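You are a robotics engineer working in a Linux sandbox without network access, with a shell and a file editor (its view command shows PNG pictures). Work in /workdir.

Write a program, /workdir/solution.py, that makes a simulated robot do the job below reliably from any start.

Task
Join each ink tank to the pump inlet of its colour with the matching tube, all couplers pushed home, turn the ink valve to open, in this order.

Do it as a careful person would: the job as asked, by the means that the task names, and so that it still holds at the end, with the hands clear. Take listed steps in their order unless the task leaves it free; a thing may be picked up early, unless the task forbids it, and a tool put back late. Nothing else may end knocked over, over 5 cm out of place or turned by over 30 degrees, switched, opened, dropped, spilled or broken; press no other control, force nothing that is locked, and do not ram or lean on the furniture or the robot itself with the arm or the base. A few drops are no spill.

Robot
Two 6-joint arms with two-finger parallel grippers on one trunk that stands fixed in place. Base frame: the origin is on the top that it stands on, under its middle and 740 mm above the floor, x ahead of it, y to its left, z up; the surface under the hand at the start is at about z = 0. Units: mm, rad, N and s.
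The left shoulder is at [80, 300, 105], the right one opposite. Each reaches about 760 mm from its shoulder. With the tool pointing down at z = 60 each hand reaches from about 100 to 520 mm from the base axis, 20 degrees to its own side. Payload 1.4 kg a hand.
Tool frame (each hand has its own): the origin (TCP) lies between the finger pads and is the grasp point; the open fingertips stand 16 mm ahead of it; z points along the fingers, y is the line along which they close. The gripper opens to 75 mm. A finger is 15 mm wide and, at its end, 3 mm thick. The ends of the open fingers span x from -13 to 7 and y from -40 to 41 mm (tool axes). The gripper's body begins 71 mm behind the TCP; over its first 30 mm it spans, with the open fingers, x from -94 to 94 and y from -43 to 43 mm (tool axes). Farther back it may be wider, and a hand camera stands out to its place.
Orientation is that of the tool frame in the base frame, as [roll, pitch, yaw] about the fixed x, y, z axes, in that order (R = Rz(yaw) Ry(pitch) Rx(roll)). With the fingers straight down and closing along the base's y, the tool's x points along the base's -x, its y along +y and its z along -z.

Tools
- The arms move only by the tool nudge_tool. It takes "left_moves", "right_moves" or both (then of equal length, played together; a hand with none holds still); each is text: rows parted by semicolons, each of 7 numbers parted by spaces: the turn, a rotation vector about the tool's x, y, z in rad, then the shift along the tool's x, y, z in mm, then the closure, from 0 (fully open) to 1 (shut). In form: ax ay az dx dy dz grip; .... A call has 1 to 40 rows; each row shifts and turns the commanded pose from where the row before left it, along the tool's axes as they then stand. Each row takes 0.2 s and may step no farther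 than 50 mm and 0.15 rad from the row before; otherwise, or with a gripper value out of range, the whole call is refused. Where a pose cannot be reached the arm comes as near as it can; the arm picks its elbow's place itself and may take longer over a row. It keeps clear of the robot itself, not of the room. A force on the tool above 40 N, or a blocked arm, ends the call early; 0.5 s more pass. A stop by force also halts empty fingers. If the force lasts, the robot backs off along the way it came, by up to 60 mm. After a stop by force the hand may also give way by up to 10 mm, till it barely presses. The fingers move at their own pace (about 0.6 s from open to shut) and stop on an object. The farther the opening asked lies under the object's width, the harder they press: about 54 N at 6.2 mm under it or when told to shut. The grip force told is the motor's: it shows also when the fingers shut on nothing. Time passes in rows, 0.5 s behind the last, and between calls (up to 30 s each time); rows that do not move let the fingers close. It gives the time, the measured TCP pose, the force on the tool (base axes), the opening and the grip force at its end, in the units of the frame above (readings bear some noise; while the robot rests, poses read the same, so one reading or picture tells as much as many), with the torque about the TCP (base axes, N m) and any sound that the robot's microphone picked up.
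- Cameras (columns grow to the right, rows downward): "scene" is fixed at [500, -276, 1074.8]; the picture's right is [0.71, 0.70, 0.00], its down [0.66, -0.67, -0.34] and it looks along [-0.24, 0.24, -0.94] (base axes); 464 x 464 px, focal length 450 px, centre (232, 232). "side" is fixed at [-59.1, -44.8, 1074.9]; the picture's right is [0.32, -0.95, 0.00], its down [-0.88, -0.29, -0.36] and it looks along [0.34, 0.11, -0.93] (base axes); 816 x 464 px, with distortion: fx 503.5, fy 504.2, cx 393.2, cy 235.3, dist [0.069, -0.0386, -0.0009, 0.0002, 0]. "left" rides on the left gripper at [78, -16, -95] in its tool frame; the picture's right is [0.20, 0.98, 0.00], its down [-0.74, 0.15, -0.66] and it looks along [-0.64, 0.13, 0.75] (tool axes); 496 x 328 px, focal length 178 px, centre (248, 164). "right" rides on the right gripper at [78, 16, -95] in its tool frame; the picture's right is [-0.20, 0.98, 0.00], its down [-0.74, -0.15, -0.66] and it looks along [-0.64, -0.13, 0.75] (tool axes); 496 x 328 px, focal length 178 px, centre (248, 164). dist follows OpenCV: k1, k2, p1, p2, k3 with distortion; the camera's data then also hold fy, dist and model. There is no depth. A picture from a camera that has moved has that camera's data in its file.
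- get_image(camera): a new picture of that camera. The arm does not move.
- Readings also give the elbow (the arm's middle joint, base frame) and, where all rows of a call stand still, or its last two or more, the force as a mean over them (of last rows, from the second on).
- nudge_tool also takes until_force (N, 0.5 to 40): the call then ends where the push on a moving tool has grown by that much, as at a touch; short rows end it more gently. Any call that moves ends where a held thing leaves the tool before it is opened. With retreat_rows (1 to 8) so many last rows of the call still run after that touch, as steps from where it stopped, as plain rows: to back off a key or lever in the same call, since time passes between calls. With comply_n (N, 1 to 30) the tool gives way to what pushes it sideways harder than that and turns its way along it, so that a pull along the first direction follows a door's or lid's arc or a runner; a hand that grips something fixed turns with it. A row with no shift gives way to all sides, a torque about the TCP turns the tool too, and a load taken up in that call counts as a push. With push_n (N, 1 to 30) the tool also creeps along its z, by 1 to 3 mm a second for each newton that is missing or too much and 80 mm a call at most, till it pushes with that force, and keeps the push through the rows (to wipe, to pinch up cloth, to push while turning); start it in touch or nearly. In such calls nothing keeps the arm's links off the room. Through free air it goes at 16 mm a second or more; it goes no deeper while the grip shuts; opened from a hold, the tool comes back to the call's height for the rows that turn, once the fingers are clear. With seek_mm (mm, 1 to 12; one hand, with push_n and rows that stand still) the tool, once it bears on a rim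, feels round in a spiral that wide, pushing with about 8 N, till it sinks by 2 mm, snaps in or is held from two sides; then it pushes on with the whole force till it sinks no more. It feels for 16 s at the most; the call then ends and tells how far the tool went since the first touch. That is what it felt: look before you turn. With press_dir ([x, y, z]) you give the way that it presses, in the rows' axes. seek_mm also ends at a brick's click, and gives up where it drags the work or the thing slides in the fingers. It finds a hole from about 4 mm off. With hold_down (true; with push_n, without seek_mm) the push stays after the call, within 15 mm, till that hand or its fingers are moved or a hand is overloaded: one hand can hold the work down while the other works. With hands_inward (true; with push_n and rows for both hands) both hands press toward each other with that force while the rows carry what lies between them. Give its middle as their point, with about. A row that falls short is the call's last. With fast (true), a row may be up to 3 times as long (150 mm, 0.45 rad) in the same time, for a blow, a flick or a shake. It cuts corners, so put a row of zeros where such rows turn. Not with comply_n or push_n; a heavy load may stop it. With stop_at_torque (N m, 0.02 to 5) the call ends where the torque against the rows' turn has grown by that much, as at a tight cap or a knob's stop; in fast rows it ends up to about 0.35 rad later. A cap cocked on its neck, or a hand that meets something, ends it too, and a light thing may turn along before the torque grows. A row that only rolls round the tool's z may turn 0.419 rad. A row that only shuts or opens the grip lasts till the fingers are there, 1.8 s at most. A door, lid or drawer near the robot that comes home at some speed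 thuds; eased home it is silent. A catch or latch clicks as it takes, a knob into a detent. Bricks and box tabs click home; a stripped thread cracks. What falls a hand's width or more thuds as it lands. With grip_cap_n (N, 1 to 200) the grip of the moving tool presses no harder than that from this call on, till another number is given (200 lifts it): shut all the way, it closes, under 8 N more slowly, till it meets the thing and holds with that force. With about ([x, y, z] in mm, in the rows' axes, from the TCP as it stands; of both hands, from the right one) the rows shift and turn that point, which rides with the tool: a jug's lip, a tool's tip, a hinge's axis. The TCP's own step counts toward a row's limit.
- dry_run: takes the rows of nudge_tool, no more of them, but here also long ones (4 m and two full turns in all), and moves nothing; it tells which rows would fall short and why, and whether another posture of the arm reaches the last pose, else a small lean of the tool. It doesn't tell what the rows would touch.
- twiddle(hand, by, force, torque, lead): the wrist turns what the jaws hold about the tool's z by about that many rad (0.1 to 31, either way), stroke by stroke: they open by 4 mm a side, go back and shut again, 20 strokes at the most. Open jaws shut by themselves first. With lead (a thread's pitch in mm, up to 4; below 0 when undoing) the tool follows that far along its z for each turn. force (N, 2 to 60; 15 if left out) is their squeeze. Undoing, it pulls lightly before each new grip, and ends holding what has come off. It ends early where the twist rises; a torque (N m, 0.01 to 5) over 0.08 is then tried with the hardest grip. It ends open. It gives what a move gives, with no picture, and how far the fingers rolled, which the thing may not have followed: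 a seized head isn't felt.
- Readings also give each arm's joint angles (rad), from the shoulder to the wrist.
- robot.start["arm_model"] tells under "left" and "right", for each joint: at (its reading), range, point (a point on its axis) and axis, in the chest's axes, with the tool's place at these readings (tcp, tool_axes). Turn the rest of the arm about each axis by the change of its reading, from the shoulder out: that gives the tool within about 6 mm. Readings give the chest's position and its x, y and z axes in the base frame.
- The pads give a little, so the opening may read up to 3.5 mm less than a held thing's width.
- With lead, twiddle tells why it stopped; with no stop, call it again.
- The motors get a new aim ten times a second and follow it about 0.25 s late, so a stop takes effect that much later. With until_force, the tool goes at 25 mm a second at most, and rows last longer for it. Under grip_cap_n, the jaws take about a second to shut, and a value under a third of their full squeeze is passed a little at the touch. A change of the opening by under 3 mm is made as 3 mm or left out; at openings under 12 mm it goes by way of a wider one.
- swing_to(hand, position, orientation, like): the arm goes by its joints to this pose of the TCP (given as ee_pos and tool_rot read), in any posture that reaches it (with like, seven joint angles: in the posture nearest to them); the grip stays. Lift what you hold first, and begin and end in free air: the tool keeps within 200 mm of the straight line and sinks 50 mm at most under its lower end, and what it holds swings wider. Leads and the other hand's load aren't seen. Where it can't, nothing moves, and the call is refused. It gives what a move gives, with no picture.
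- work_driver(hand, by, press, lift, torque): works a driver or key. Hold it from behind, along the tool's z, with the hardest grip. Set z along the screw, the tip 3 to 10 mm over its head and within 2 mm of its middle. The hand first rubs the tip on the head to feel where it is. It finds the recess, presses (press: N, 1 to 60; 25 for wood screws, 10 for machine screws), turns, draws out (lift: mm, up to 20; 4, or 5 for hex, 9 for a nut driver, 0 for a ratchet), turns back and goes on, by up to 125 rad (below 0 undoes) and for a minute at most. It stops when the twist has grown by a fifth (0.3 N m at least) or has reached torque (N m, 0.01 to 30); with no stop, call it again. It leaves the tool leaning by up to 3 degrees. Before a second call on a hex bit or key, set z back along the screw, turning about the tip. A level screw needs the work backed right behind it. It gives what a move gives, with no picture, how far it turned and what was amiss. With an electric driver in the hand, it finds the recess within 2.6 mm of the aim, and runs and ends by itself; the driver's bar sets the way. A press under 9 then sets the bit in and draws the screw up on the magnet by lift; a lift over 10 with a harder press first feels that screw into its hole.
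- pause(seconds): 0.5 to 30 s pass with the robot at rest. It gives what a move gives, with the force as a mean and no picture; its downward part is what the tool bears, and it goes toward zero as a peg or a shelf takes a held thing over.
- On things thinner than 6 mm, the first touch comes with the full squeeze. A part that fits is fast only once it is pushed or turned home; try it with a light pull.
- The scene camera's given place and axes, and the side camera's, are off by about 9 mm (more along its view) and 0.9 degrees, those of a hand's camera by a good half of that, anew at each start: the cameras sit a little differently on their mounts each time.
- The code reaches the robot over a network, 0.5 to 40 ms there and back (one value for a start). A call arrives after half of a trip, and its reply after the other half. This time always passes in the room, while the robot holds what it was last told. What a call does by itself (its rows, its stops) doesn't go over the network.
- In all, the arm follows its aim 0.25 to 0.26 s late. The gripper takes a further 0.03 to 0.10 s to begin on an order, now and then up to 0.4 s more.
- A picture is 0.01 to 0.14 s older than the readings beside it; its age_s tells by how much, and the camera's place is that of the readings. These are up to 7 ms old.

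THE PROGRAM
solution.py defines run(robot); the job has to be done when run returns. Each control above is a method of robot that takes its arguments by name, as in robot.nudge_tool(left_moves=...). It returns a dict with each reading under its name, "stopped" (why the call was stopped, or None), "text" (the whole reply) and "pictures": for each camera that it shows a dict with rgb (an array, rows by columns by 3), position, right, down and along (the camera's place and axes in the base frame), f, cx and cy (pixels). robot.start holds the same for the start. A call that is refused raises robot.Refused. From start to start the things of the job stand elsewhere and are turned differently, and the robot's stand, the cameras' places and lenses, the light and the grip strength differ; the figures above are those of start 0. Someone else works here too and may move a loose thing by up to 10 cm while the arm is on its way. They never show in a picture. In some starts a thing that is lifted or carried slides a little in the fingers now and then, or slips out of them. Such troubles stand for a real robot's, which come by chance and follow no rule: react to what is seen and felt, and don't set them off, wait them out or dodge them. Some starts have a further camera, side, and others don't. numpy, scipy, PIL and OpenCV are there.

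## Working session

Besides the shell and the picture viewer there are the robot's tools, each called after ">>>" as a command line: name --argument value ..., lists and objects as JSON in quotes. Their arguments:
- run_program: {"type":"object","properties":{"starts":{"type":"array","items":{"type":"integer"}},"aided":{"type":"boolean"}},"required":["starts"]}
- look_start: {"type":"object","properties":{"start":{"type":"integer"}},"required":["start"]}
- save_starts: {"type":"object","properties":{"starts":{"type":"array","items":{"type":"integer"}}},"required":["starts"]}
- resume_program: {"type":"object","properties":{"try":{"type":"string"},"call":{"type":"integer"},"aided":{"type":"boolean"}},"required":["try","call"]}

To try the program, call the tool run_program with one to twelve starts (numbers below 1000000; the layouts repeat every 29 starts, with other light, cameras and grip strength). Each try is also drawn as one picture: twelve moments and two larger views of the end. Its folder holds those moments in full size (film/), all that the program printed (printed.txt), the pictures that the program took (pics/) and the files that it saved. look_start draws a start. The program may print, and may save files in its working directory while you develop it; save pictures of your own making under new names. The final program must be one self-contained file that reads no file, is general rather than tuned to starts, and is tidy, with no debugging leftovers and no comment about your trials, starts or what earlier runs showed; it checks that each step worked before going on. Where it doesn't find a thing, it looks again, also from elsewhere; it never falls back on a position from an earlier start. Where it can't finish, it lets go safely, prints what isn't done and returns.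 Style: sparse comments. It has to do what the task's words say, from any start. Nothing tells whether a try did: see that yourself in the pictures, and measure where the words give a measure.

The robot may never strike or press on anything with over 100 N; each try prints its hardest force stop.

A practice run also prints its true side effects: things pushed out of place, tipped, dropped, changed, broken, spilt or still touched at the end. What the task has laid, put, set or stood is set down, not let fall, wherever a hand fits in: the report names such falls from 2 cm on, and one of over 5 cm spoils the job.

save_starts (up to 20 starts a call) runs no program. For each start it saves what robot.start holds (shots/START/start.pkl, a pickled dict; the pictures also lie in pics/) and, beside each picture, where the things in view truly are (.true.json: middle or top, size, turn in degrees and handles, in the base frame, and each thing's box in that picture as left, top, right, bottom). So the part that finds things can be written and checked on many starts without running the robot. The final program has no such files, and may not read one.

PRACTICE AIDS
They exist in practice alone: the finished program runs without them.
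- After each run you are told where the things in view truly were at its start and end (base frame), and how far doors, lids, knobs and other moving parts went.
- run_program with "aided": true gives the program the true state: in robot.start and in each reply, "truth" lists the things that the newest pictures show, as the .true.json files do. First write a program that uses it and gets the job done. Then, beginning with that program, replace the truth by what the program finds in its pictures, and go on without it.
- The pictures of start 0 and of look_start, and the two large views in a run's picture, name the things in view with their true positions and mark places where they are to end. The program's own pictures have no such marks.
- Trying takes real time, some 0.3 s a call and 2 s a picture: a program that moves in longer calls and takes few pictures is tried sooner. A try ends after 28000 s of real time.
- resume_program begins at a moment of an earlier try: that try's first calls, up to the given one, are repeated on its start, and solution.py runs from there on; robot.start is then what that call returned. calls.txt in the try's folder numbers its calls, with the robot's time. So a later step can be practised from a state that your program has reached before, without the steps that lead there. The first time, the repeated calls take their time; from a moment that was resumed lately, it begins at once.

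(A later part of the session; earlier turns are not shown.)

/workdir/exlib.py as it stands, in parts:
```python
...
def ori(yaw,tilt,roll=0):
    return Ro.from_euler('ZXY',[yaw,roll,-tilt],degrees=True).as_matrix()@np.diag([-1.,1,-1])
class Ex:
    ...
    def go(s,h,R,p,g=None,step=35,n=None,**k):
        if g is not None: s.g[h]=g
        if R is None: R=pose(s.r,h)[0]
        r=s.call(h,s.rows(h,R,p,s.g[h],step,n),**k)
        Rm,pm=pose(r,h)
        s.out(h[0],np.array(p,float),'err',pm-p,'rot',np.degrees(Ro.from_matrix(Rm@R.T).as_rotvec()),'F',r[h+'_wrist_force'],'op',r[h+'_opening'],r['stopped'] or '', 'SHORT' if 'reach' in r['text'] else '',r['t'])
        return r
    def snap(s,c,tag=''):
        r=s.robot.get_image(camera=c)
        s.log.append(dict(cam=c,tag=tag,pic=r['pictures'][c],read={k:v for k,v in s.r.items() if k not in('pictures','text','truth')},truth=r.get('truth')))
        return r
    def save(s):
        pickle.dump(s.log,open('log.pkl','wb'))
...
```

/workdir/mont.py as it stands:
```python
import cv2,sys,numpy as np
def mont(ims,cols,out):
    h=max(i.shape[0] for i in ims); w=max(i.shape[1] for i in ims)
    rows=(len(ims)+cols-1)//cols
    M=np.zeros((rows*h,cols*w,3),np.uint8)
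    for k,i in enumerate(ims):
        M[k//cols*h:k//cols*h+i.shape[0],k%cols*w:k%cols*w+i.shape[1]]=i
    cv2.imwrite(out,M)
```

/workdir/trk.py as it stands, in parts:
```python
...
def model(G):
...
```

View /workdir/v/a.png

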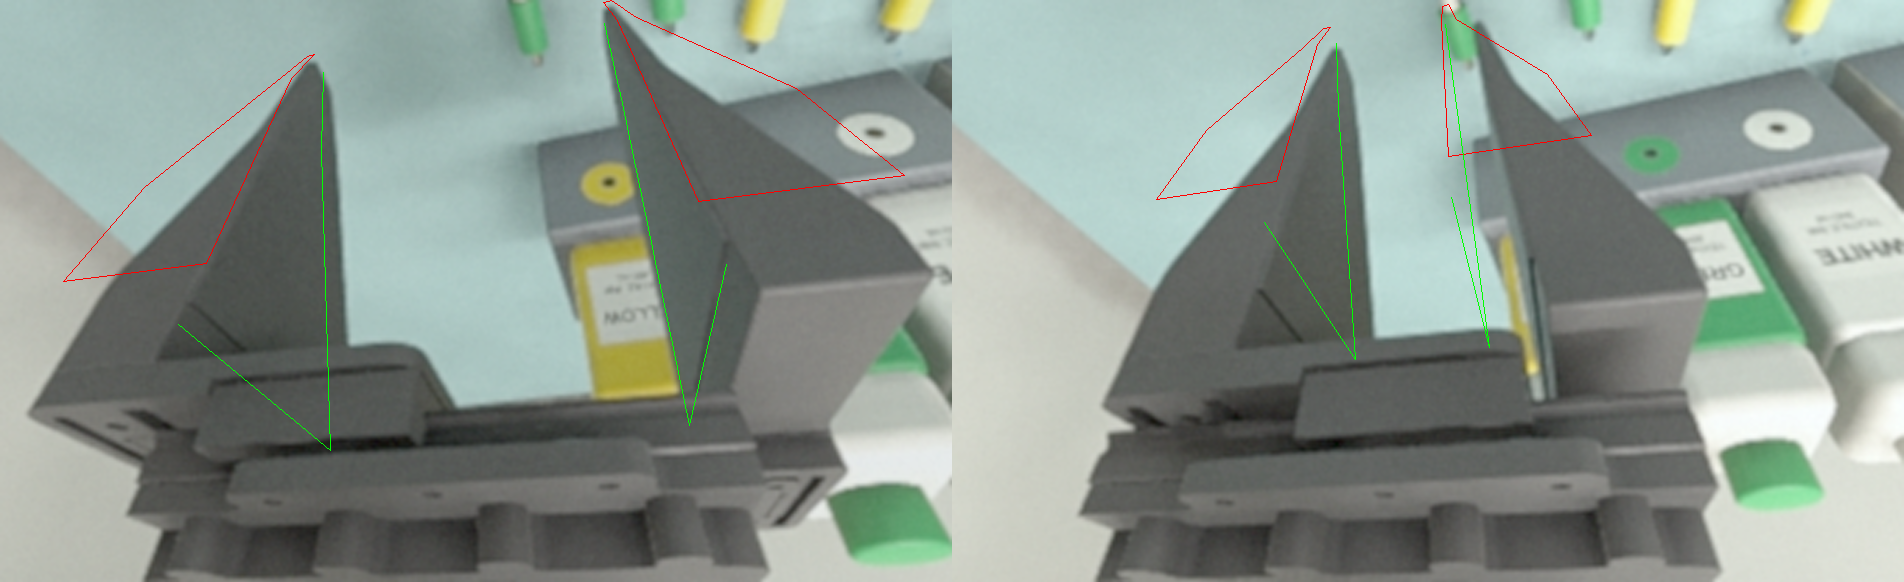

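```bash
mkdir -p /workdir/src; cd /workdir/src; cat > a_geom.py <<'E'
"""Joins six ink tanks to the pump inlets with their tubes, then opens the ink valve.

Poses are 4x4 matrices in mm. Work is planned in the panel frame: its origin is on
the table under the middle of the pump's face, x goes into the face, y left, z up.
"""
import itertools

import cv2
import numpy as np
from scipy.optimize import least_squares, linear_sum_assignment
from scipy.spatial.transform import Rotation

COLOURS = ("black", "cyan", "magenta", "yellow", "white", "green")
SIDES = {"left": 1, "right": -1}
X, Y, Z = np.eye(3)

SOCKET_Y = np.array([300, 240, 180, 100, 60, 20, -20, -60, -100, -180, -240, -300.0])
INLETS, OUTLETS = (3, 4, 5, 6, 7, 8), (0, 1, 2, 9, 10, 11)
SOCKET_Z, RING_R = 43.6, 13.5
PUMP_HALF, PUMP_TOP = 128.5, 82.0
RACK_IN, RACK_OUT, RACK_TOP = 146.0, 332.8, 66.0

# A coupler, along its axis from the middle of its body.
BODY_R, BODY_HALF, NOSE_END, TAIL_END, TAIL_R = 7.5, 14.0, 25.0, -22.0, 4.0

FULL_OPENING = 75.0
FINGERTIP = np.array([2.5, 1.65, 16.0])
FINGER = np.array([[3, 0, 17], [3, 3.5, 17], [-4, 0, 16], [6, 7, -4], [4, 26, -42],
                   [2, 29, -68], [2, 0, -68], [-50, 0, -62.0]])
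GRIPPER_BODY = np.array(list(itertools.product((-94, 2), (-46, 46), (-66, -101))), float)


class Trouble(Exception):
    pass


def rot(vector):
    return Rotation.from_rotvec(vector).as_matrix()


def rotvec(matrix):
    return Rotation.from_matrix(matrix).as_rotvec()


def unit(v):
    return v / (np.linalg.norm(v, axis=-1, keepdims=True) + 1e-12)


def wrap(angle):
    return (angle + np.pi) % (2 * np.pi) - np.pi


def pose(rotation=np.eye(3), position=(0, 0, 0)):
    t = np.eye(4)
    t[:3, :3], t[:3, 3] = rotation, position
    return t


def inv(t):
    return pose(t[:3, :3].T, -t[:3, :3].T @ t[:3, 3])


def carry(t, points):
    return np.asarray(points, float) @ t[:3, :3].T + t[:3, 3]


def nudged(t, step):
    return pose(rot(step[3:6]) @ t[:3, :3], t[:3, 3] + step[:3])


def shifted(t, shift):
    return pose(t[:3, :3], t[:3, 3] + shift)


def difference(a, b):
    return np.r_[a[:3, 3] - b[:3, 3], rotvec(a[:3, :3] @ b[:3, :3].T)]


def tool_pose(position, yaw=0.0, lean=0.0):
    """Fingers down, then leant so that they point ahead along the yaw."""
    return pose(rot(Z * yaw) @ rot(-Y * lean) @ np.diag([-1.0, 1, -1]), position)


def heading(yaw, pitch=0.0):
    return np.array([np.cos(yaw) * np.cos(pitch), np.sin(yaw) * np.cos(pitch), np.sin(pitch)])


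def socket_at(index):
    return np.array([0, SOCKET_Y[index], SOCKET_Z])


def softened(residual, scale):
    return np.sign(residual) * scale * np.sqrt(np.log1p((residual / scale) ** 2))


class Chain:
    """Kinematics of one arm in the base frame."""

    def __init__(self, model, chest):
        self.used = [i for i, axis in enumerate(model["axis"]) if any(axis)]
        self.zero = np.array(model["at"])[self.used]
        self.low, self.high = np.array(model["range"])[self.used].T
        self.axes = unit(np.array(model["axis"], float)[self.used]) @ chest[:3, :3].T
        self.points = carry(chest, np.array(model["point"])[self.used])
        axes = Rotation.from_matrix(np.array(model["tool_axes"]).T).as_matrix()
        self.tool = chest @ pose(axes, model["tcp"])

    def links(self, q):
        t, axes, points = np.eye(4), [], []
        for turn, axis, point in zip(rot(self.axes * (q - self.zero)[:, None]), self.axes, self.points):
            axes.append(t[:3, :3] @ axis)
            points.append(t[:3, :3] @ point + t[:3, 3])
            t = t @ pose(turn, point - turn @ point)
        return t @ self.tool, np.array(axes), np.array(points)

    def forward(self, q):
        return self.links(q)[0]

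    def jacobian(self, q):
        t, axes, points = self.links(q)
        return np.r_[np.cross(axes, t[:3, 3] - points).T, axes.T]

    def inverse(self, target, q, margin=-0.1):
        """Joint angles near q that reach the target inside the limits, or None."""
        for _ in range(30):
            error = difference(target, self.forward(q))
            if np.abs(error * [1, 1, 1, 200, 200, 200]).max() < 0.01:
                return q if np.all((q > self.low + margin) & (q < self.high - margin)) else None
            step = np.linalg.lstsq(self.jacobian(q), error, rcond=None)[0]
            q = q + step * min(1, 0.4 / np.abs(step).max())
        return None


E
cat > b_view.py <<'E'
def sample(image, uv):
    flat = np.asarray(uv, np.float32).reshape(-1, 2)
    grid = np.zeros((len(flat) // 1024 + 1, 1024, 2), np.float32)
    grid.reshape(-1, 2)[:len(flat)] = np.clip(flat, -9999, 9999)
    values = cv2.remap(image, grid, None, cv2.INTER_LINEAR, borderMode=cv2.BORDER_REPLICATE)
    return values.reshape(-1, *image.shape[2:])[:len(flat)].reshape(*uv.shape[:-1], *image.shape[2:])


def above(value, limit, width):
    return np.clip(0.5 + (value - limit) / width, 0, 1)


def likeness(tone, kind):
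    """How much (0 to 1) tones look like a kind of surface; see View.tone."""
    red, blue, light = np.moveaxis(tone, -1, 0)
    if kind == "cyan":
        return above(-red, 0.2, 0.16) * above(blue, 0.11, 0.08)
    if kind == "magenta":
        return above(red, 0.52, 0.24) * above(blue, 0.17, 0.14)
    if kind == "yellow":
        return above(-blue, 0.3, 0.2) * above(red, 0.05, 0.1) * above(-red, -0.6, 0.2)
    if kind == "green":
        return above(-blue, 0.13, 0.1) * above(-red, 0.03, 0.1)
    if kind == "red":
        return above(red, 0.6, 0.3) * above(-blue, -0.13, 0.12)
    if kind == "face":
        return (above(-abs(red - 0.1), -0.16, 0.06) * above(-abs(blue - 0.11), -0.1, 0.04)
                * above(-light, 0.2, 0.1))
    neutral = above(-abs(red - 0.22), -0.14, 0.08) * above(-abs(blue), -0.14, 0.08)
    if kind == "black":
        return neutral * above(-light, 0.5, 0.3)
    if kind == "white":
        return neutral * above(light, -0.45, 0.3)
    return neutral


class View:
    """One hand-camera picture, with the camera's pose in the panel frame."""

    def __init__(self, picture, camera, mount, opening):
        self.rgb = picture["rgb"].astype(np.float32)
        self.focal = picture["f"]
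        self.centre = np.array([picture["cx"], picture["cy"]]) - 0.5
        self.size = np.array(self.rgb.shape[1::-1])
        self.camera, self.mount, self.opening = camera, mount, opening
        self.hand = self.hand_mask()
        self.table = self.table_colour()
        self.tones = self.tone(cv2.GaussianBlur(self.rgb, (0, 0), 0.6))
        self.maps = {}

    @property
    def tool(self):
        return self.camera @ inv(self.mount)

    def project(self, points, camera=None):
        camera = self.camera if camera is None else camera
        local = (points - camera[:3, 3]) @ camera[:3, :3]
        return local[..., :2] / np.maximum(local[..., 2:], 1) * self.focal + self.centre

    def rays(self, uv, camera=None):
        camera = self.camera if camera is None else camera
        flat = (np.asarray(uv, float) - self.centre) / self.focal
        return np.concatenate([flat, np.ones_like(flat[..., :1])], -1) @ camera[:3, :3].T

    def inside(self, uv, border=3):
        return np.all((uv > border) & (uv < self.size - 1 - border), -1)

    def clear(self, uv, border=3):
        return self.inside(uv, border) & (sample(self.hand, uv) < 0.5)

    def hand_mask(self):
        mask = np.zeros(self.rgb.shape[:2], np.uint8)
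        fingers = [(FINGER + Y * self.opening / 2) * [1, side, 1] for side in (1, -1)]
        for part in fingers + [GRIPPER_BODY]:
            outline = cv2.convexHull(self.project(part, self.mount).round().astype(np.int32))
            cv2.fillConvexPoly(mask, outline, 1)
        return cv2.dilate(mask, np.ones((3, 3))).astype(np.float32)

    def table_colour(self):
        uv = np.stack(np.meshgrid(*(np.arange(2, n, 4) for n in self.size)), -1)
        rays, eye = self.rays(uv), self.camera[:3, 3]
        reach = -eye[2] / np.minimum(rays[..., 2], -1e-3)
        spot = eye + rays * reach[..., None]
        on_table = (abs(spot[..., 0] + 200) < 185) & (abs(spot[..., 1]) < 480) & self.clear(uv)
        pixels = self.rgb[uv[..., 1], uv[..., 0]]
        return np.median(pixels[on_table] if on_table.sum() > 50 else pixels[:15].reshape(-1, 3), 0)

    def tone(self, rgb):
        """Log red/green, log blue/green and log green, each relative to the table top."""
        r, g, b = np.moveaxis(np.log((rgb + 8) / (self.table + 8)), -1, 0)
        return np.stack([r - g, b - g, g], -1)

    def map(self, kind):
        if kind not in self.maps:
            self.maps[kind] = likeness(self.tones, kind).astype(np.float32)
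        return self.maps[kind]

    def edges(self, uv, normals, reach, fits, gap=2.5):
        """Looks along each normal for the sharpest edge whose inner and outer tones fit."""
        w = int(gap * 2)
        steps = np.arange(-reach - gap, reach + gap + 0.01, 0.5)
        line = sample(self.rgb, uv[:, None] + normals[:, None] * steps[:, None])
        tones, n = self.tone(line), len(steps)
        ahead, behind = line[:, w + 2:n - w + 2], line[:, w - 2:n - w - 2]
        visible = np.linalg.norm(np.sqrt(ahead + 8) - np.sqrt(behind + 8), axis=-1) > 0.6
        slope = np.linalg.norm((ahead / 255) ** 2.2 - (behind / 255) ** 2.2, axis=-1)
        score = slope * visible * fits(tones[:, :-2 * w], tones[:, 2 * w:])
        rows, best = np.arange(len(uv)), np.clip(score.argmax(1), 1, score.shape[1] - 2)
        before, peak, after = (slope[rows, best + k] for k in (-1, 0, 1))
        found = (score[rows, best] > 0) & (peak >= before) & (peak >= after)
        offset = steps[w + best] + 0.25 * (before - after) / np.minimum(before - 2 * peak + after, -1e-9)
        return found, uv + normals * offset[:, None]


def find_mount(views, nominal):
    """Places the camera on the gripper from where the open fingertips show."""
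    light = np.sort([(v.rgb.mean(2) / v.table.mean()) ** 2.2 for v in views], 0)[-1].astype(np.float32)
    view, rays = views[0], []
    spread = view.opening + 2 * FINGERTIP[1]
    along, across = np.meshgrid(np.arange(-30, 22, 0.25), np.arange(-22, 22, 0.25), indexing="ij")
    for side in (-1, 1):
        tip = np.array([FINGERTIP[0], side * spread / 2, FINGERTIP[2]])
        uv = view.project(tip, nominal)
        ahead = unit(view.project(tip + Z, nominal) - uv)
        grid = uv + along[..., None] * ahead + across[..., None] * [-ahead[1], ahead[0]]
        patch = sample(light, grid)
        dark = patch < (np.percentile(patch, 4) + np.percentile(patch[along > 0], 30)) / 2
        labels = cv2.connectedComponents(dark.astype(np.uint8))[1]
        finger = labels == np.bincount(labels[0], dark[0]).argmax()
        end = along[finger].max()
        middle = across[finger & (along > end - 3)].mean()
        rays.append(view.rays(uv + end * ahead + middle * np.array([-ahead[1], ahead[0]]), nominal))
    lengths = np.linalg.lstsq(np.c_[-rays[0], rays[1]], Y * spread, rcond=None)[0]
    tips = np.array(rays) * lengths[:, None]
    place = FINGERTIP * [1, 0, 1] - tips.mean(0)
    misfit = np.linalg.norm(tips[1] - tips[0] - Y * spread)
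    if misfit > 2.5 or np.linalg.norm(place - nominal[:3, 3]) > 20:
        return None
    return pose(nominal[:3, :3], place)


def face_outline():
    """Points on the rings and box edges of the face: place, outward normal, ring or -1."""
    angles = np.arange(24) * np.pi / 12
    spokes = np.c_[0 * angles, np.cos(angles), np.sin(angles)]
    parts = [(socket_at(i) + spokes * RING_R, spokes, i) for i in range(len(SOCKET_Y))]
    lines = [((-PUMP_HALF, 0), (PUMP_HALF, 0), -Z, 24), ((-PUMP_HALF, PUMP_TOP), (PUMP_HALF, PUMP_TOP), Z, 24)]
    for side in (1, -1):
        lines += [((side * RACK_IN, 0), (side * RACK_OUT, 0), -Z, 20),
                  ((side * RACK_OUT, 0), (side * RACK_OUT, RACK_TOP), side * Y, 12),
                  ((side * PUMP_HALF, 0), (side * PUMP_HALF, PUMP_TOP), side * Y, 8)]
    for start, end, normal, count in lines:
        parts.append((np.linspace((0, *start), (0, *end), count + 2)[1:-1], np.tile(normal, (count, 1)), -1))
    return (np.vstack([p[0] for p in parts]), np.vstack([p[1] for p in parts]),
            np.concatenate([np.full(len(p[0]), p[2]) for p in parts]))


FACE_POINTS, FACE_NORMALS, FACE_RING = face_outline()


def ring_edge(inner, outer, colour):
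    brighter = inner[..., 2] - outer[..., 2]
    if colour == "white":
        return (likeness(inner, "neutral") > 0.5) & (brighter > 0.3)
    if colour == "black":
        return (abs(inner[..., 0] - 0.17) < 0.2) & (abs(inner[..., 1] - 0.04) < 0.12) & (brighter < -0.2)
    return likeness(inner, colour) > 0.5


def track_face(view, colours, prior, spread, reaches=(6, 4, 2.5, 2)):
    """Fits the camera pose to the face's edges. Returns (pose, information) or None."""
    camera, rings = view.camera, np.array([colours[i] if i >= 0 else "" for i in FACE_RING], object)

    def fits(inner, outer):
        good = (likeness(inner, "face") > 0.5) & (outer[..., 2] > inner[..., 2] + 0.18) & (rings == "")[:, None]
        for colour in COLOURS:
            rows = (rings == colour) | (rings == "any")
            good[rows] |= ring_edge(inner[rows], outer[rows], colour) & (likeness(outer[rows], "face") > 0.5)
        return good

    for reach in reaches:
        uv = view.project(FACE_POINTS, camera)
        normals = unit(view.project(FACE_POINTS + np.cross(FACE_NORMALS, X), camera) - uv)[:, ::-1] * [1, -1]
        stretch = ((view.project(FACE_POINTS + FACE_NORMALS, camera) - uv) * normals).sum(1)
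        normals *= np.sign(stretch)[:, None]
        usable = view.clear(uv, 4) & (abs(stretch) > 0.3) & ((FACE_POINTS - camera[:3, 3]) @ camera[:3, 2] > 20)
        found, seen = view.edges(uv, normals, reach, fits)
        found &= usable
        if found.sum() < 30:
            return None

        def misses(trial):
            return ((view.project(FACE_POINTS[found], trial) - seen[found]) * normals[found]).sum(1)

        def cost(step):
            trial = nudged(camera, step)
            return np.r_[softened(misses(trial), reach / 5) / 0.5, difference(trial, prior) / spread]

        fit = least_squares(cost, np.zeros(6), x_scale=[1] * 3 + [0.01] * 3, max_nfev=12)
        camera = nudged(camera, fit.x)
    close = abs(misses(camera)) < 0.7
    on_rings = (close & (FACE_RING[found] >= 0)).sum()
    if on_rings < 20 or on_rings < 0.25 * (usable & (FACE_RING >= 0)).sum() or close.mean() < 0.65:
        return None
    return camera, fit.jac[:-6].T @ fit.jac[:-6]


def ring_scores(view, y, z):
    """For a grid on the face: per colour, how well a ring of it fits at each place."""
    grid = np.stack(np.meshgrid(0.0, y, z, indexing="ij"), -1)[0]
    uv = view.project(grid)
    clear = view.clear(uv).astype(np.float32)
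    radius = np.hypot(*np.mgrid[-20:21, -20:21])
    band, around = (((radius > a) & (radius < b)).astype(np.float32) for a, b in ((5.5, 11), (16, 19.5)))

    def mean(values, kernel):
        return cv2.filter2D(values * clear, -1, kernel / kernel.sum())

    light = sample(view.tones, uv)[..., 2]
    face = mean(sample(view.map("face"), uv), around)
    brighter = mean(light, band) - mean(light, around)
    scores = []
    for colour in COLOURS:
        if colour in ("black", "white"):
            contrast = above(brighter, 0.4, 0.3) if colour == "white" else above(-brighter, 0.25, 0.2)
            scores.append(mean(sample(view.map("neutral"), uv), band) * contrast * face)
        else:
            scores.append(mean(sample(view.map(colour), uv), band) * face)
    return np.array(scores)


def find_face(view):
    """Finds the row of sockets from a rough camera pose. Returns a better one or None."""
    y, z = np.arange(-480.0, 480), np.arange(-20.0, 110)
    score = cv2.GaussianBlur(ring_scores(view, y, z).max(0), (0, 0), 1.5)
    peaks = np.argwhere((score == cv2.dilate(score, np.ones((25, 25)))) & (score > 0.4))
    spots = y[peaks[:, 0]] + 1j * z[peaks[:, 1]]
    best, matches = 0, None
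    for (a, b), (i, j) in itertools.product(itertools.permutations(spots, 2),
                                            itertools.combinations(range(len(SOCKET_Y)), 2)):
        scale = (a - b) / (SOCKET_Y[i] - SOCKET_Y[j])
        if abs(scale - 1) > 0.25:
            continue
        gaps = abs((a + scale * (SOCKET_Y - SOCKET_Y[i]))[:, None] - spots)
        support = np.clip(1 - (gaps.min(1) / 9) ** 2, 0, 1).sum()
        if support > best:
            best, matches = support, [(k, spots[row.argmin()]) for k, row in enumerate(gaps) if row.min() < 9]
    if best < 6:
        return None
    sockets = np.array([socket_at(k) for k, _ in matches])
    seen = view.project(np.array([[0, spot.real, spot.imag] for _, spot in matches]))
    start = shifted(view.camera, Y * np.median([SOCKET_Y[k] - spot.real for k, spot in matches]))
    fit = least_squares(lambda s: np.r_[(view.project(sockets, nudged(start, s)) - seen).ravel(),
                                        s / [30, 30, 8, 0.06, 0.04, 0.06]], np.zeros(6), loss="soft_l1")
    return nudged(start, fit.x)


def read_colours(views):
    """The colour of each socket, or None if one of them is in doubt."""
    y, z = np.arange(-330.0, 331), SOCKET_Z + np.arange(-22, 23)
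    places = (SOCKET_Y - y[0]).astype(int)
    score = np.max([ring_scores(view, y, z)[:, places, 22] for view in views], 0).T
    colours = [None] * len(SOCKET_Y)
    for group in (INLETS, OUTLETS):
        for row, column in zip(*linear_sum_assignment(-score[list(group)])):
            if score[group[row], column] < 0.3:
                return None
            colours[group[row]] = COLOURS[column]
    return colours


E
cd ..; cat > t1.py <<'E'
import pickle,sys,time
exec(open('src/a_geom.py').read()+open('src/b_view.py').read())
from mont import mont
np.set_printoptions(precision=2,suppress=True,linewidth=200)
def tp(r,h): return pose(Rotation.from_euler('xyz',r[h+'_tool_rot']).as_matrix(),r[h+'_ee_pos'])
def cp(p): return pose(Rotation.from_matrix(np.c_[p['right'],p['down'],p['along']]).as_matrix(),p['position'])
if __name__=='__main__':
 ims=[]
 for s in (0,1,4,10):
  L=pickle.load(open(f'runs/005_start{s}/log.pkl','rb'))
  for h,idx in(('left',range(0,13)),('right',range(13,26))):
    vs=[];o=[]
    for i in idx:
        e=L[i]; p=e['pic']; cam=cp(p); mt=inv(tp(e['read'],h))@cam
        v=View(p,shifted(cam,[-435,0,0]),mt,e['read'][h+'_opening']); pr=v.camera
        c=find_face(v)
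        if c is None: o.append('-'); continue
        v.camera=c; r=track_face(v,['any']*12,c,np.array([30,30,10,.06,.05,.06]))
        if r is None: o.append('x'); continue
        v.camera=r[0]; vs.append(v); o.append(str(int((pr-v.camera)[1,3])))
    print(s,h,o,read_colours(vs))
    vs=[View(L[i]['pic'],shifted(cp(L[i]['pic']),[-435,0,0]),mt,22.) for i in idx[3:]]
    m=find_mount(vs,mt); print(None if m is None else m[:3,3]-mt[:3,3])
    if s in(4,10):
        v=View(L[idx[5]]['pic'],cam,m,22.); im=v.rgb[...,::-1].astype('uint8').copy(); cs,_=cv2.findContours(v.hand.astype('uint8'),0,1); cv2.drawContours(im,cs,-1,(0,0,255)); ims.append(im[100:])
 mont(ims,4,'v/a.png')
E
time python3 t1.py
```

```text
0 left ['-', '-', '-', '-', '-', '-9', '71', '-', '-', '-', '-', '-', '-'] None
[ 0.15 -3.63  2.88]
0 right ['-', '-', '-', '-', '-', '-', '-', '-', '-', '-16', '-', '-', '-'] None
[ 2.46  1.26 -5.01]Traceback (most recent call last):
  File "/workdir/t1.py", line 21, in <module>
    print(s,h,o,read_colours(vs))
                ~~~~~~~~~~~~^^^^
  File "<string>", line 395, in read_colours
    return _wrapreduction(a, np.maximum, 'max', axis, None, out,
                          keepdims=keepdims, initial=initial, where=where)
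    return ufunc.reduce(obj, axis, dtype, out, **passkwargs)
           ~~~~~~~~~~~~^^^^^^^^^^^^^^^^^^^^^^^^^^^^^^^^^^^^^
ValueError: zero-size array to reduction operation maximum which has no identity

real	0m3.980s
user	0m3.957s
sys	0m0.280s
```

View /workdir/v/a.png

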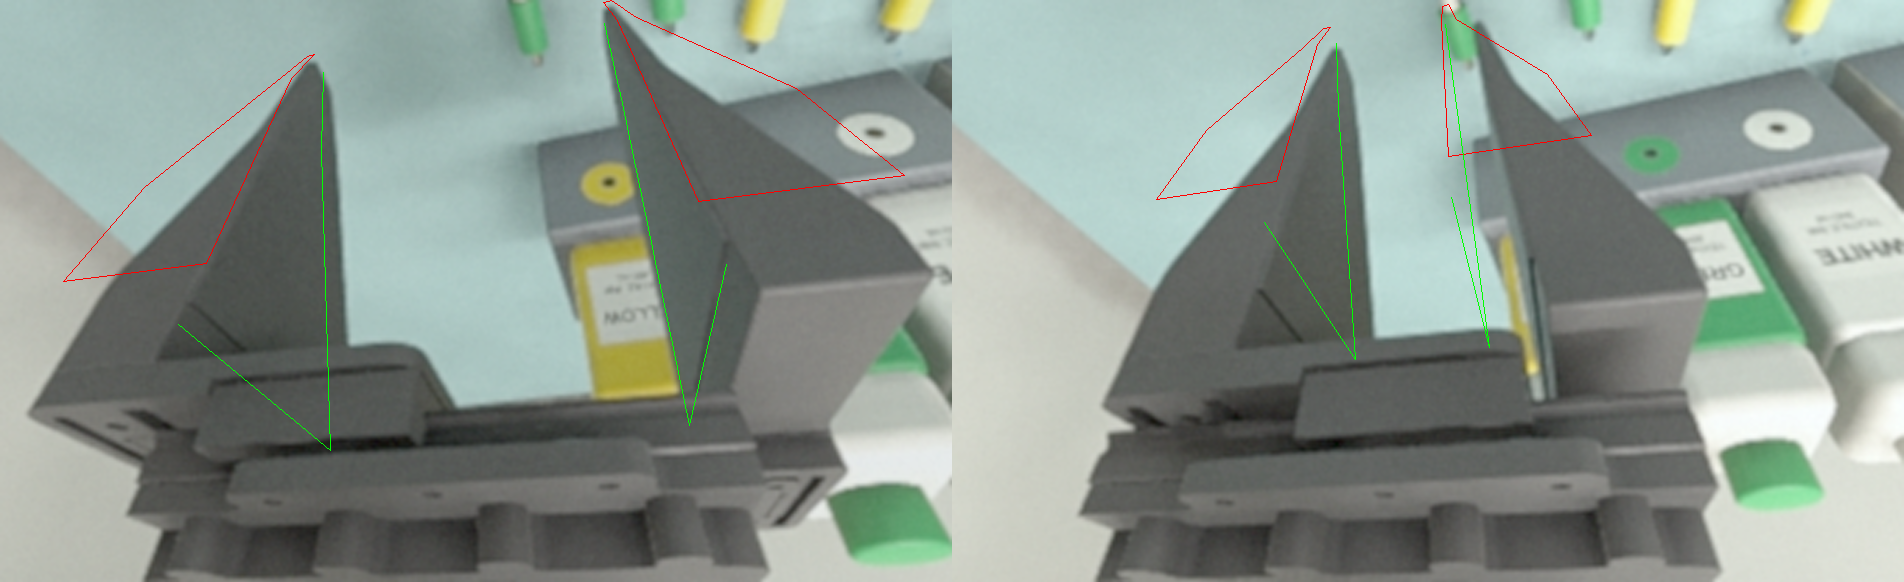

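```bash
cd /workdir; cat > ex1.py <<'E'
def run(robot):
    e=Ex(robot)
    things=[t for t in robot.start['truth'] if 'coupler' in t['name']] if isinstance(robot.start['truth'],list) else robot.start['truth']
    pickle.dump(robot.start,open('start.pkl','wb'))
    for h,sg in(('left',1),('right',-1)):
        for tag,(x,y,z,yaw,t) in [('o',(290,330,140,0,0)),('o',(290,180,140,0,0)),('o',(290,30,140,0,0)),('s',(290,60,170,0,30)),('s',(290,200,170,-20,40)),('s',(300,140,110,0,42))]:
            e.go(h,ori(yaw*sg,t),[x,sg*y,z],0); e.snap(h,tag)
        cs=[t for t in things if t['centre'][1]*sg>-60]
        for t in cs[::2]:
            c=np.array(t['centre']); yaw=t['yaw']+90; a=np.radians(yaw)
            if c[0]>385: continue
            e.go(h,ori(yaw,42),c+[-25*np.cos(a),-25*np.sin(a),55],0.6); e.snap(h,'g')
        e.go(h,ori(0,20),[280,sg*330,160],0)
    e.save()
E
cat exlib.py ex1.py > solution.py
```

```text
(no output)
```

>>> run_program --starts '[6,8,16,25,28,21]' --aided true

```text
start 6: the program ran to its end; ended at 30 s after 36 calls; force stops 0; side effects: none; picture: runs/008_start6/film.png
truly, at the start (base frame, mm): magenta ink tube middle [249.0, 356.0, 3.0]; magenta coupler middle [338.0, 414.0, 8.0], turned -75.0 degrees; magenta coupler middle [355.0, 352.0, 8.0], turned -75.0 degrees; cyan ink tube middle [264.0, 277.0, 4.0]; cyan coupler middle [372.0, 297.0, 7.0], turned -92.0 degrees; cyan coupler middle [356.0, 245.0, 7.0], turned -91.0 degrees; white ink tube middle [282.0, 198.0, 3.0]; white coupler middle [388.0, 190.0, 8.0], turned -110.0 degrees; white coupler middle [364.0, 131.0, 8.0], turned -112.0 degrees; black ink tube middle [264.0, 58.0, 3.0]; black coupler middle [369.0, 50.0, 8.0], turned -112.0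 degrees; black coupler middle [345.0, -10.0, 8.0], turned -112.0 degrees; yellow ink tube middle [213.0, -81.0, 3.0]; yellow coupler middle [318.0, -68.0, 8.0], turned -100.0 degrees; yellow coupler middle [307.0, -130.0, 8.0], turned -100.0 degrees; green ink tube middle [262.0, -217.0, 3.0]
truly, at the end (base frame, mm): magenta ink tube middle [249.0, 356.0, 3.0]; magenta coupler middle [338.0, 414.0, 8.0], turned -75.0 degrees; magenta coupler middle [355.0, 352.0, 8.0], turned -75.0 degrees; cyan ink tube middle [264.0, 277.0, 4.0]; cyan coupler middle [372.0, 297.0, 7.0], turned -92.0 degrees; cyan coupler middle [356.0, 245.0, 7.0], turned -91.0 degrees; white ink tube middle [282.0, 198.0, 3.0]; white coupler middle [388.0, 190.0, 8.0], turned -110.0 degrees; white coupler middle [364.0, 131.0, 8.0], turned -112.0 degrees; black ink tube middle [264.0, 58.0, 3.0]; black coupler middle [369.0, 50.0, 8.0], turned -112.0 degrees; black coupler middle [345.0, -10.0, 8.0], turned -112.0 degrees; yellow ink tube middle [213.0, -81.0, 3.0]; yellow coupler middle [318.0, -68.0, 8.0], turned -100.0 degrees; yellow coupler middle [307.0, -130.0, 8.0], turned -100.0 degrees; green ink tube middle [262.0, -217.0, 3.0]

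start 8: the program ran to its end; ended at 31 s after 40 calls; force stops 0; side effects: none; picture: runs/008_start8/film.png
truly, at the start (base frame, mm): magenta ink tube middle [229.0, 211.0, 3.0]; magenta coupler middle [317.0, 270.0, 8.0], turned -74.0 degrees; magenta coupler middle [335.0, 208.0, 8.0], turned -74.0 degrees; cyan ink tube middle [260.0, 74.0, 3.0]; cyan coupler middle [364.0, 93.0, 8.0], turned -97.0 degrees; cyan coupler middle [356.0, 29.0, 8.0], turned -97.0 degrees; white ink tube middle [253.0, -25.0, 3.0]; white coupler middle [359.0, -30.0, 8.0], turned -110.0 degrees; white coupler middle [337.0, -90.0, 8.0], turned -110.0 degrees; black ink tube middle [294.0, -158.0, 3.0]; black coupler middle [400.0, -167.0, 8.0], turned -112.0 degrees; black coupler middle [376.0, -226.0, 8.0], turned -112.0 degrees; yellow ink tube middle [196.0, -169.0, 5.0]; yellow coupler middle [301.0, -181.0, 8.0], turned -113.0 degrees; yellow coupler middle [276.0, -239.0, 7.0], turned -114.0 degrees; green ink tube middle [237.0, -377.0, 3.0]
truly, at the end (base frame, mm): magenta ink tube middle [229.0, 211.0, 3.0]; magenta coupler middle [317.0, 270.0, 8.0], turned -74.0 degrees; magenta coupler middle [335.0, 208.0, 8.0], turned -74.0 degrees; cyan ink tube middle [260.0, 74.0, 3.0]; cyan coupler middle [364.0, 93.0, 8.0], turned -97.0 degrees; cyan coupler middle [356.0, 29.0, 8.0], turned -97.0 degrees; white ink tube middle [253.0, -25.0, 3.0]; white coupler middle [359.0, -30.0, 8.0], turned -110.0 degrees; white coupler middle [337.0, -90.0, 8.0], turned -110.0 degrees; black ink tube middle [294.0, -158.0, 3.0]; black coupler middle [400.0, -167.0, 8.0], turned -112.0 degrees; black coupler middle [376.0, -226.0, 8.0], turned -112.0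 degrees; yellow ink tube middle [196.0, -169.0, 5.0]; yellow coupler middle [301.0, -181.0, 8.0], turned -113.0 degrees; yellow coupler middle [276.0, -239.0, 7.0], turned -114.0 degrees; green ink tube middle [237.0, -377.0, 3.0]

start 16: the program ran to its end; ended at 28 s after 36 calls; force stops 0; side effects: none; picture: runs/008_start16/film.png
truly, at the start (base frame, mm): magenta ink tube middle [142.0, 104.0, 3.0]; magenta coupler middle [239.0, 146.0, 8.0], turned -84.0 degrees; magenta coupler middle [246.0, 83.0, 8.0], turned -84.0 degrees; cyan ink tube middle [161.0, -50.0, 3.0]; cyan coupler middle [245.0, 14.0, 8.0], turned -70.0 degrees; cyan coupler middle [267.0, -46.0, 8.0], turned -70.0 degrees; white ink tube middle [294.0, -17.0, 5.0]; white coupler middle [402.0, 13.0, 8.0], turned -115.0 degrees; white coupler middle [374.0, -45.0, 7.0], turned -115.0 degrees; black ink tube middle [225.0, -155.0, 3.0]; black coupler middle [331.0, -149.0, 8.0], turned -104.0 degrees; black coupler middle [315.0, -211.0, 8.0], turned -104.0 degrees; yellow ink tube middle [264.0, -287.0, 3.0]; yellow coupler middle [369.0, -270.0, 8.0], turned -98.0 degrees; yellow coupler middle [359.0, -333.0, 8.0], turned -98.0 degrees; green ink tube middle [273.0, -420.0, 3.0]
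truly, at the end (base frame, mm): magenta ink tube middle [142.0, 104.0, 3.0]; magenta coupler middle [239.0, 146.0, 8.0], turned -84.0 degrees; magenta coupler middle [246.0, 83.0, 8.0], turned -84.0 degrees; cyan ink tube middle [161.0, -50.0, 3.0]; cyan coupler middle [245.0, 14.0, 8.0], turned -70.0 degrees; cyan coupler middle [267.0, -46.0, 8.0], turned -70.0 degrees; white ink tube middle [294.0, -17.0, 5.0]; white coupler middle [402.0, 13.0, 8.0], turned -115.0 degrees; white coupler middle [374.0, -45.0, 7.0], turned -115.0 degrees; black ink tube middle [225.0, -155.0, 3.0]; black coupler middle [331.0, -149.0, 8.0], turned -104.0 degrees; black coupler middle [315.0, -211.0, 8.0], turned -104.0 degrees; yellow ink tube middle [264.0, -287.0, 3.0]; yellow coupler middle [369.0, -270.0, 8.0], turned -98.0 degrees; yellow coupler middle [359.0, -333.0, 8.0], turned -98.0 degrees; green ink tube middle [273.0, -420.0, 3.0]

start 25: the program ran to its end; ended at 32 s after 40 calls; force stops 0; side effects: none; picture: runs/008_start25/film.png
truly, at the start (base frame, mm): magenta ink tube middle [235.0, 224.0, 3.0]; magenta coupler middle [329.0, 271.0, 8.0], turned -81.0 degrees; magenta coupler middle [339.0, 208.0, 8.0], turned -81.0 degrees; cyan ink tube middle [218.0, 135.0, 3.0]; cyan coupler middle [323.0, 126.0, 8.0], turned -113.0 degrees; cyan coupler middle [299.0, 67.0, 8.0], turned -113.0 degrees; white ink tube middle [214.0, -44.0, 3.0]; white coupler middle [306.0, 9.0, 8.0], turned -78.0 degrees; white coupler middle [320.0, -54.0, 8.0], turned -78.0 degrees; black ink tube middle [289.0, -61.0, 4.0]; black coupler middle [375.0, 2.0, 7.0], turned -72.0 degrees; black coupler middle [394.0, -59.0, 7.0], turned -72.0 degrees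; yellow ink tube middle [251.0, -210.0, 3.0]; yellow coupler middle [354.0, -235.0, 8.0], turned -121.0 degrees; yellow coupler middle [321.0, -289.0, 8.0], turned -121.0 degrees; green ink tube middle [224.0, -370.0, 3.0]
truly, at the end (base frame, mm): magenta ink tube middle [235.0, 224.0, 3.0]; magenta coupler middle [329.0, 271.0, 8.0], turned -81.0 degrees; magenta coupler middle [339.0, 208.0, 8.0], turned -81.0 degrees; cyan ink tube middle [218.0, 135.0, 3.0]; cyan coupler middle [323.0, 126.0, 8.0], turned -113.0 degrees; cyan coupler middle [299.0, 67.0, 8.0], turned -113.0 degrees; white ink tube middle [214.0, -44.0, 3.0]; white coupler middle [306.0, 9.0, 8.0], turned -78.0 degrees; white coupler middle [320.0, -54.0, 8.0], turned -78.0 degrees; black ink tube middle [289.0, -61.0, 4.0]; black coupler middle [375.0, 2.0, 7.0], turned -72.0 degrees; black coupler middle [394.0, -59.0, 7.0], turned -72.0 degrees; yellow ink tube middle [251.0, -210.0, 3.0]; yellow coupler middle [354.0, -235.0, 8.0], turned -121.0 degrees; yellow coupler middle [321.0, -289.0, 8.0], turned -121.0 degrees; green ink tube middle [224.0, -370.0, 3.0]

start 28: the program ran to its end; ended at 31 s after 38 calls; force stops 0; side effects: none; picture: runs/008_start28/film.png
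truly, at the start (base frame, mm): magenta ink tube middle [282.0, 359.0, 3.0]; magenta coupler middle [372.0, 415.0, 8.0], turned -76.0 degrees; magenta coupler middle [387.0, 353.0, 8.0], turned -76.0 degrees; cyan ink tube middle [182.0, 186.0, 3.0]; cyan coupler middle [276.0, 235.0, 8.0], turned -80.0 degrees; cyan coupler middle [287.0, 172.0, 8.0], turned -80.0 degrees; white ink tube middle [280.0, 74.0, 3.0]; white coupler middle [362.0, 139.0, 8.0], turned -69.0 degrees; white coupler middle [386.0, 80.0, 8.0], turned -68.0 degrees; black ink tube middle [273.0, -13.0, 3.0]; black coupler middle [378.0, 3.0, 8.0], turned -99.0 degrees; black coupler middle [367.0, -60.0, 8.0], turned -100.0 degrees; yellow ink tube middle [268.0, -200.0, 3.0]; yellow coupler middle [356.0, -142.0, 8.0], turned -75.0 degrees; yellow coupler middle [373.0, -204.0, 8.0], turned -75.0 degrees; green ink tube middle [249.0, -320.0, 3.0]
truly, at the end (base frame, mm): magenta ink tube middle [282.0, 359.0, 3.0]; magenta coupler middle [372.0, 415.0, 8.0], turned -76.0 degrees; magenta coupler middle [387.0, 353.0, 8.0], turned -76.0 degrees; cyan ink tube middle [182.0, 186.0, 3.0]; cyan coupler middle [276.0, 235.0, 8.0], turned -80.0 degrees; cyan coupler middle [287.0, 172.0, 8.0], turned -80.0 degrees; white ink tube middle [280.0, 74.0, 3.0]; white coupler middle [362.0, 139.0, 8.0], turned -69.0 degrees; white coupler middle [386.0, 80.0, 8.0], turned -68.0 degrees; black ink tube middle [273.0, -13.0, 3.0]; black coupler middle [378.0, 3.0, 8.0], turned -99.0 degrees; black coupler middle [367.0, -60.0, 8.0], turned -100.0 degrees; yellow ink tube middle [268.0, -200.0, 3.0]; yellow coupler middle [356.0, -142.0, 8.0], turned -75.0 degrees; yellow coupler middle [373.0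, -204.0, 8.0], turned -75.0 degrees; green ink tube middle [249.0, -320.0, 3.0]

start 21: the program ran to its end; ended at 32 s after 40 calls; force stops 0; side effects: none; picture: runs/008_start21/film.png
truly, at the start (base frame, mm): magenta ink tube middle [279.0, 261.0, 3.0]; magenta coupler middle [341.0, 347.0, 8.0], turned -54.0 degrees; magenta coupler middle [379.0, 295.0, 8.0], turned -54.0 degrees; cyan ink tube middle [211.0, 163.0, 3.0]; cyan coupler middle [306.0, 209.0, 8.0], turned -82.0 degrees; cyan coupler middle [315.0, 145.0, 8.0], turned -82.0 degrees; white ink tube middle [223.0, 69.0, 3.0]; white coupler middle [328.0, 62.0, 8.0], turned -111.0 degrees; white coupler middle [305.0, 3.0, 8.0], turned -111.0 degrees; black ink tube middle [214.0, -73.0, 3.0]; black coupler middle [317.0, -50.0, 8.0], turned -95.0 degrees; black coupler middle [312.0, -113.0, 8.0], turned -95.0 degrees; yellow ink tube middle [278.0, -187.0, 3.0]; yellow coupler middle [377.0, -149.0, 8.0], turned -87.0 degrees; yellow coupler middle [380.0, -213.0, 8.0], turned -87.0 degrees; green ink tube middle [253.0, -369.0, 3.0]
truly, at the end (base frame, mm): magenta ink tube middle [279.0, 261.0, 3.0]; magenta coupler middle [341.0, 347.0, 8.0], turned -54.0 degrees; magenta coupler middle [379.0, 295.0, 8.0], turned -54.0 degrees; cyan ink tube middle [211.0, 163.0, 3.0]; cyan coupler middle [306.0, 209.0, 8.0], turned -82.0 degrees; cyan coupler middle [315.0, 145.0, 8.0], turned -82.0 degrees; white ink tube middle [223.0, 69.0, 3.0]; white coupler middle [328.0, 62.0, 8.0], turned -111.0 degrees; white coupler middle [305.0, 3.0, 8.0], turned -111.0 degrees; black ink tube middle [214.0, -73.0, 3.0]; black coupler middle [317.0, -50.0, 8.0], turned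 -95.0 degrees; black coupler middle [312.0, -113.0, 8.0], turned -95.0 degrees; yellow ink tube middle [278.0, -187.0, 3.0]; yellow coupler middle [377.0, -149.0, 8.0], turned -87.0 degrees; yellow coupler middle [380.0, -213.0, 8.0], turned -87.0 degrees; green ink tube middle [253.0, -369.0, 3.0]
```

```bash
cd /workdir/src; cat > c_coupler.py <<'E'
class Coupler:
    """Middle of the body, and the axis from tail to nose."""

    def __init__(self, colour, centre, axis, quality=0.0):
        self.colour, self.centre, self.axis, self.quality = colour, np.asarray(centre, float), axis, quality

    @property
    def yaw(self):
        return np.arctan2(self.axis[1], self.axis[0])

    def at(self, along):
        return self.centre + np.multiply.outer(along, self.axis)

    def moved(self, t):
        return Coupler(self.colour, carry(t, self.centre), t[:3, :3] @ self.axis, self.quality)

    def nudged(self, step):
        return Coupler(self.colour, self.centre + step[:3], rot(step[3:6]) @ self.axis)

    def outline(self, view, ends, count):
        """Offsets from the centre, and normals in the picture, along the silhouette of a round part."""
        side = unit(np.cross(self.axis, view.camera[:3, 1]))
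        angles = np.arange(48) * np.pi / 24
        circle = np.outer(np.cos(angles), side) + np.outer(np.sin(angles), np.cross(side, self.axis))
        rims = np.vstack([along * self.axis + radius * circle for along, radius in ends])
        uv = view.project(self.centre + rims)
        hull = cv2.convexHull(uv.astype(np.float32), clockwise=False, returnPoints=False)[:, 0]
        hull = np.r_[hull, hull[0]]
        runs = np.diff(uv[hull], axis=0)
        marks = np.r_[0, np.cumsum(np.linalg.norm(runs, axis=1))]
        places = (np.arange(count) + 0.5) * marks[-1] / count
        offsets = np.stack([np.interp(places, marks, rims[hull, k]) for k in range(3)], -1)
        return offsets, unit(runs[np.searchsorted(marks, places) - 1][:, ::-1] * [1, -1]), uv[hull]


BODY = ((-BODY_HALF, BODY_R), (BODY_HALF, BODY_R))
TAIL = ((TAIL_END, TAIL_R - 0.5), (-BODY_HALF, TAIL_R + 0.4))


def lying_score(view, colour, centres, axes):
    """How well a coupler of this colour, at each of these places, explains the picture."""
    sight = unit(centres - view.camera[:3, 3])
    across = unit(np.cross(axes, sight))
    slant = (axes * sight).sum(-1, keepdims=True)
    bulge = np.minimum(4.5 * abs(slant) / np.sqrt(1 - slant ** 2), 25)[..., None]

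    def mean(kind, alongs, sides, beyond=0):
        along, side = (np.ravel(g)[:, None] for g in np.meshgrid(alongs, sides))
        along = along + beyond * np.sign(along) * bulge
        uv = view.project(centres[:, None] + along * axes[:, None] + side * across[:, None])
        return (sample(view.map(kind), uv) * view.clear(uv, 0)).reshape(len(centres), len(sides), -1)

    body = mean(colour, (-11, -5, 0, 6, 12), (-5, 0, 5)).mean((1, 2))
    flanks = mean(colour, (-11, -4, 4, 11), (-10.5, 10.5)).mean((1, 2))
    ends = mean(colour, (-17.5, 17.5), (-6.5, 6.5), 1).mean((1, 2))
    tube = (mean(colour, (-27, -31, -35), (-1.5, 0, 1.5)).max(1) - mean(colour, (29, 33, 37), (0,))[:, 0]).mean(1)
    tail = (mean("white", (-18, -20), (-1.5, 1.5)) - mean("white", (18, 20), (-1.5, 1.5), 0.5)).mean((1, 2))
    return body - 0.7 * flanks - 0.4 * ends + 0.2 * tube + 0.2 * tail


def best_lying(view, colour, centre, yaws, along, across):
    yaw, ahead, aside = (np.ravel(g) for g in np.meshgrid(yaws, along, across))
    axes = np.c_[np.cos(yaw), np.sin(yaw), 0 * yaw]
    centres = centre + ahead[:, None] * axes + aside[:, None] * np.cross(Z, axes)
    score = lying_score(view, colour, centres, axes)
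    best = score.argmax()
    return Coupler(colour, centres[best], axes[best], score[best])


def fit_coupler(view, coupler, priors, reaches=(4, 2.5, 2), held=False):
    """Fits the silhouettes of body and tail. The quality is the share of the body's that is seen."""
    colour = coupler.colour

    def body_edge(inner, outer):
        good = likeness(inner, colour) - likeness(outer, colour) > 0.45
        if colour == "black":
            good |= (likeness(inner, colour) > 0.5) & (outer[..., 2] > inner[..., 2] + 0.3)
        return good

    def tail_edge(inner, outer):
        return (likeness(inner, "neutral") > 0.5) & (likeness(outer, "white") < likeness(inner, "white") - 0.4)

    for reach in reaches:
        offsets, normals, _ = coupler.outline(view, BODY, 64)
        tail_offsets, tail_normals, tail_hull = coupler.outline(view, TAIL, 24)
        uv, tail_uv = view.project(coupler.centre + offsets), view.project(coupler.centre + tail_offsets)
        hull = tail_hull.astype(np.float32)
        usable = np.array([cv2.pointPolygonTest(hull, tuple(map(float, p)), True) < -1 for p in uv])
        usable &= view.inside(uv) if held else view.clear(uv)
        found, seen = view.edges(uv, normals, reach, body_edge, 2)
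        found &= usable
        tail_found, tail_seen = view.edges(tail_uv, tail_normals, min(reach, 2.5), tail_edge, 1.5)
        tail_found &= (view.camera[:3, 3] - coupler.centre) @ coupler.axis > 0
        tail_found &= view.inside(tail_uv) if held else view.clear(tail_uv)
        offsets, normals, seen = (np.r_[a[found], b[tail_found]] for a, b in
                                  ((offsets, tail_offsets), (normals, tail_normals), (seen, tail_seen)))
        if len(offsets) < 12:
            return Coupler(colour, coupler.centre, coupler.axis)

        def misses(step):
            return ((view.project(coupler.centre + step[:3] + offsets @ rot(step[3:]).T) - seen) * normals).sum(1)

        def cost(step):
            return np.r_[softened(misses(step), reach / 4) / 0.6, priors(coupler.nudged(step)),
                         100 * step[3:] @ coupler.axis]

        step = least_squares(cost, np.zeros(6), x_scale=[1] * 3 + [0.03] * 3, max_nfev=12).x
        close = abs(misses(step)) < 0.9
        coupler = coupler.nudged(step)
    coupler.quality = close[:found.sum()].sum() / max(usable.sum(), 40)
    coupler.dbg = (seen, close, found.sum())
    return coupler


def on_table(coupler):
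    return [(coupler.centre[2] - BODY_R) / 1.2, coupler.axis[2] / 0.04]


def lying_couplers(view, colour, limits):
    """The couplers of a colour that lie within limits (x0, x1, y0, y1) on the table."""
    x, y = np.arange(limits[0], limits[1], 1.5), np.arange(limits[2], limits[3], 1.5)
    grid = np.stack(np.meshgrid(x, y, BODY_R, indexing="ij"), -1)[:, :, 0]
    uv = view.project(grid)
    eye = view.camera[:3, 3]
    near = (np.linalg.norm(grid - eye, axis=-1) < 380) & ((grid - eye) @ view.camera[:3, 2] > 40)
    blobs = cv2.GaussianBlur(sample(view.map(colour), uv) * view.clear(uv, 0) * near, (0, 0), 3)
    blobs = blobs - 0.5 * cv2.GaussianBlur(blobs, (0, 0), 10)
    peaks = np.argwhere((blobs == cv2.dilate(blobs, np.ones((9, 9)))) & (blobs > 0.42))
    found = []
    for peak in sorted(map(tuple, peaks), key=lambda p: -blobs[p])[:10]:
        rough = best_lying(view, colour, grid[peak], np.arange(24) * np.pi / 12, np.arange(-9, 10, 3), (-2, 0, 2))
        rough = best_lying(view, colour, rough.centre, rough.yaw + np.arange(-3, 4) * 0.06,
                           np.arange(-2, 3), (-1, 0, 1))
        if rough.quality < 0.6:
            continue
        coupler = fit_coupler(view, rough, on_table, (2.5, 2))
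        if coupler.quality > 0.35 and abs(wrap(coupler.yaw - rough.yaw)) < 0.4:
            coupler.rough = rough.quality
            coupler.quality *= rough.quality
            found.append(coupler)
    return distinct(found)


def distinct(couplers):
    kept = []
    for coupler in sorted(couplers, key=lambda c: -c.quality):
        if all(np.linalg.norm((coupler.centre - other.centre)[:2]) > 14 for other in kept):
            kept.append(coupler)
    return kept


E
cd ..; cat > t2.py <<'E'
from t1 import *
import glob
exec(open('src/c_coupler.py').read())
out=[]
for s in (6,8,16,25,28,21):
  L=pickle.load(open(f'runs/008_start{s}/log.pkl','rb')); st=pickle.load(open(f'runs/008_start{s}/start.pkl','rb'))
  for h in('left','right'):
    es=[e for e in L if e['cam']==h]; vs=[]
    for e in es:
        cam=cp(e['pic']); mt=inv(tp(e['read'],h))@cam
        vs.append(View(e['pic'],shifted(cam,[-435,0,0]),mt,e['read'][h+'_opening']))
    m=find_mount(vs[:6],mt); m2=find_mount(vs[3:6],mt)
    print(s,h,'mount',None if m is None else m[:3,3]-mt[:3,3],None if m2 is None else m2[:3,3]-mt[:3,3])
    vs=[View(e['pic'],shifted(tp(e['read'],h)@m,[-435,0,0]),m,e['read'][h+'_opening']) for e in es]
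    o=[];good=[];corr=None
    for v in vs[3:6]:
        pr=v.camera; c=find_face(v)
        if c is None: o.append('-'); continue
        v.camera=c; r=track_face(v,['any']*12,c,np.array([30,30,10,.06,.05,.06]))
        if r is None: o.append('x'); continue
        v.camera=r[0]; good.append(v); o.append(str((pr-v.camera)[:3,3].round())); corr=(pr,v.camera)
    cols=read_colours(good); print('  ',o,cols and ''.join(c[0] for c in cols))
    pr,cc=corr; tl=pr@inv(m); d=difference(cc@inv(m),tl)
    for e,v in zip(es,vs):
        if e['tag']!='s':
            v.camera=nudged(v.tool,d)@m
            r=track_face(v,cols,v.camera,np.array([8,8,8,.04,.03,.04]),(10,6,4,2.5,2))
            if r is None: print('   lost',e['tag']); continue
            v.camera=r[0]
        else: r=track_face(v,cols,v.camera,np.array([8,8,8,.04,.03,.04]))
        if r: out.append((s,h,e,v,r[1],st['arm_model'][h]))
pickle.dump(out,open('t2.pkl','wb'))
E
time python3 t2.py
```

```text
6 left mount [-0.24  3.12 -0.87] None
   ['[-0. 89.  7.]', '[ 2. 89.  5.]', '[ 0. 88.  9.]'] cbmbcmywgwgy
6 right mount [-7.76 -0.86 -2.28] None
   ['[ 5. 90.  7.]', '[ 3. 91.  5.]', '[ 4. 92.  8.]'] NoneTraceback (most recent call last):
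  File "/workdir/t2.py", line 27, in <module>
    r=track_face(v,cols,v.camera,np.array([8,8,8,.04,.03,.04]),(10,6,4,2.5,2))
  File "<string>", line 305, in track_face
TypeError: 'NoneType' object is not subscriptable

real	0m2.424s
user	0m2.325s
sys	0m0.201s
```

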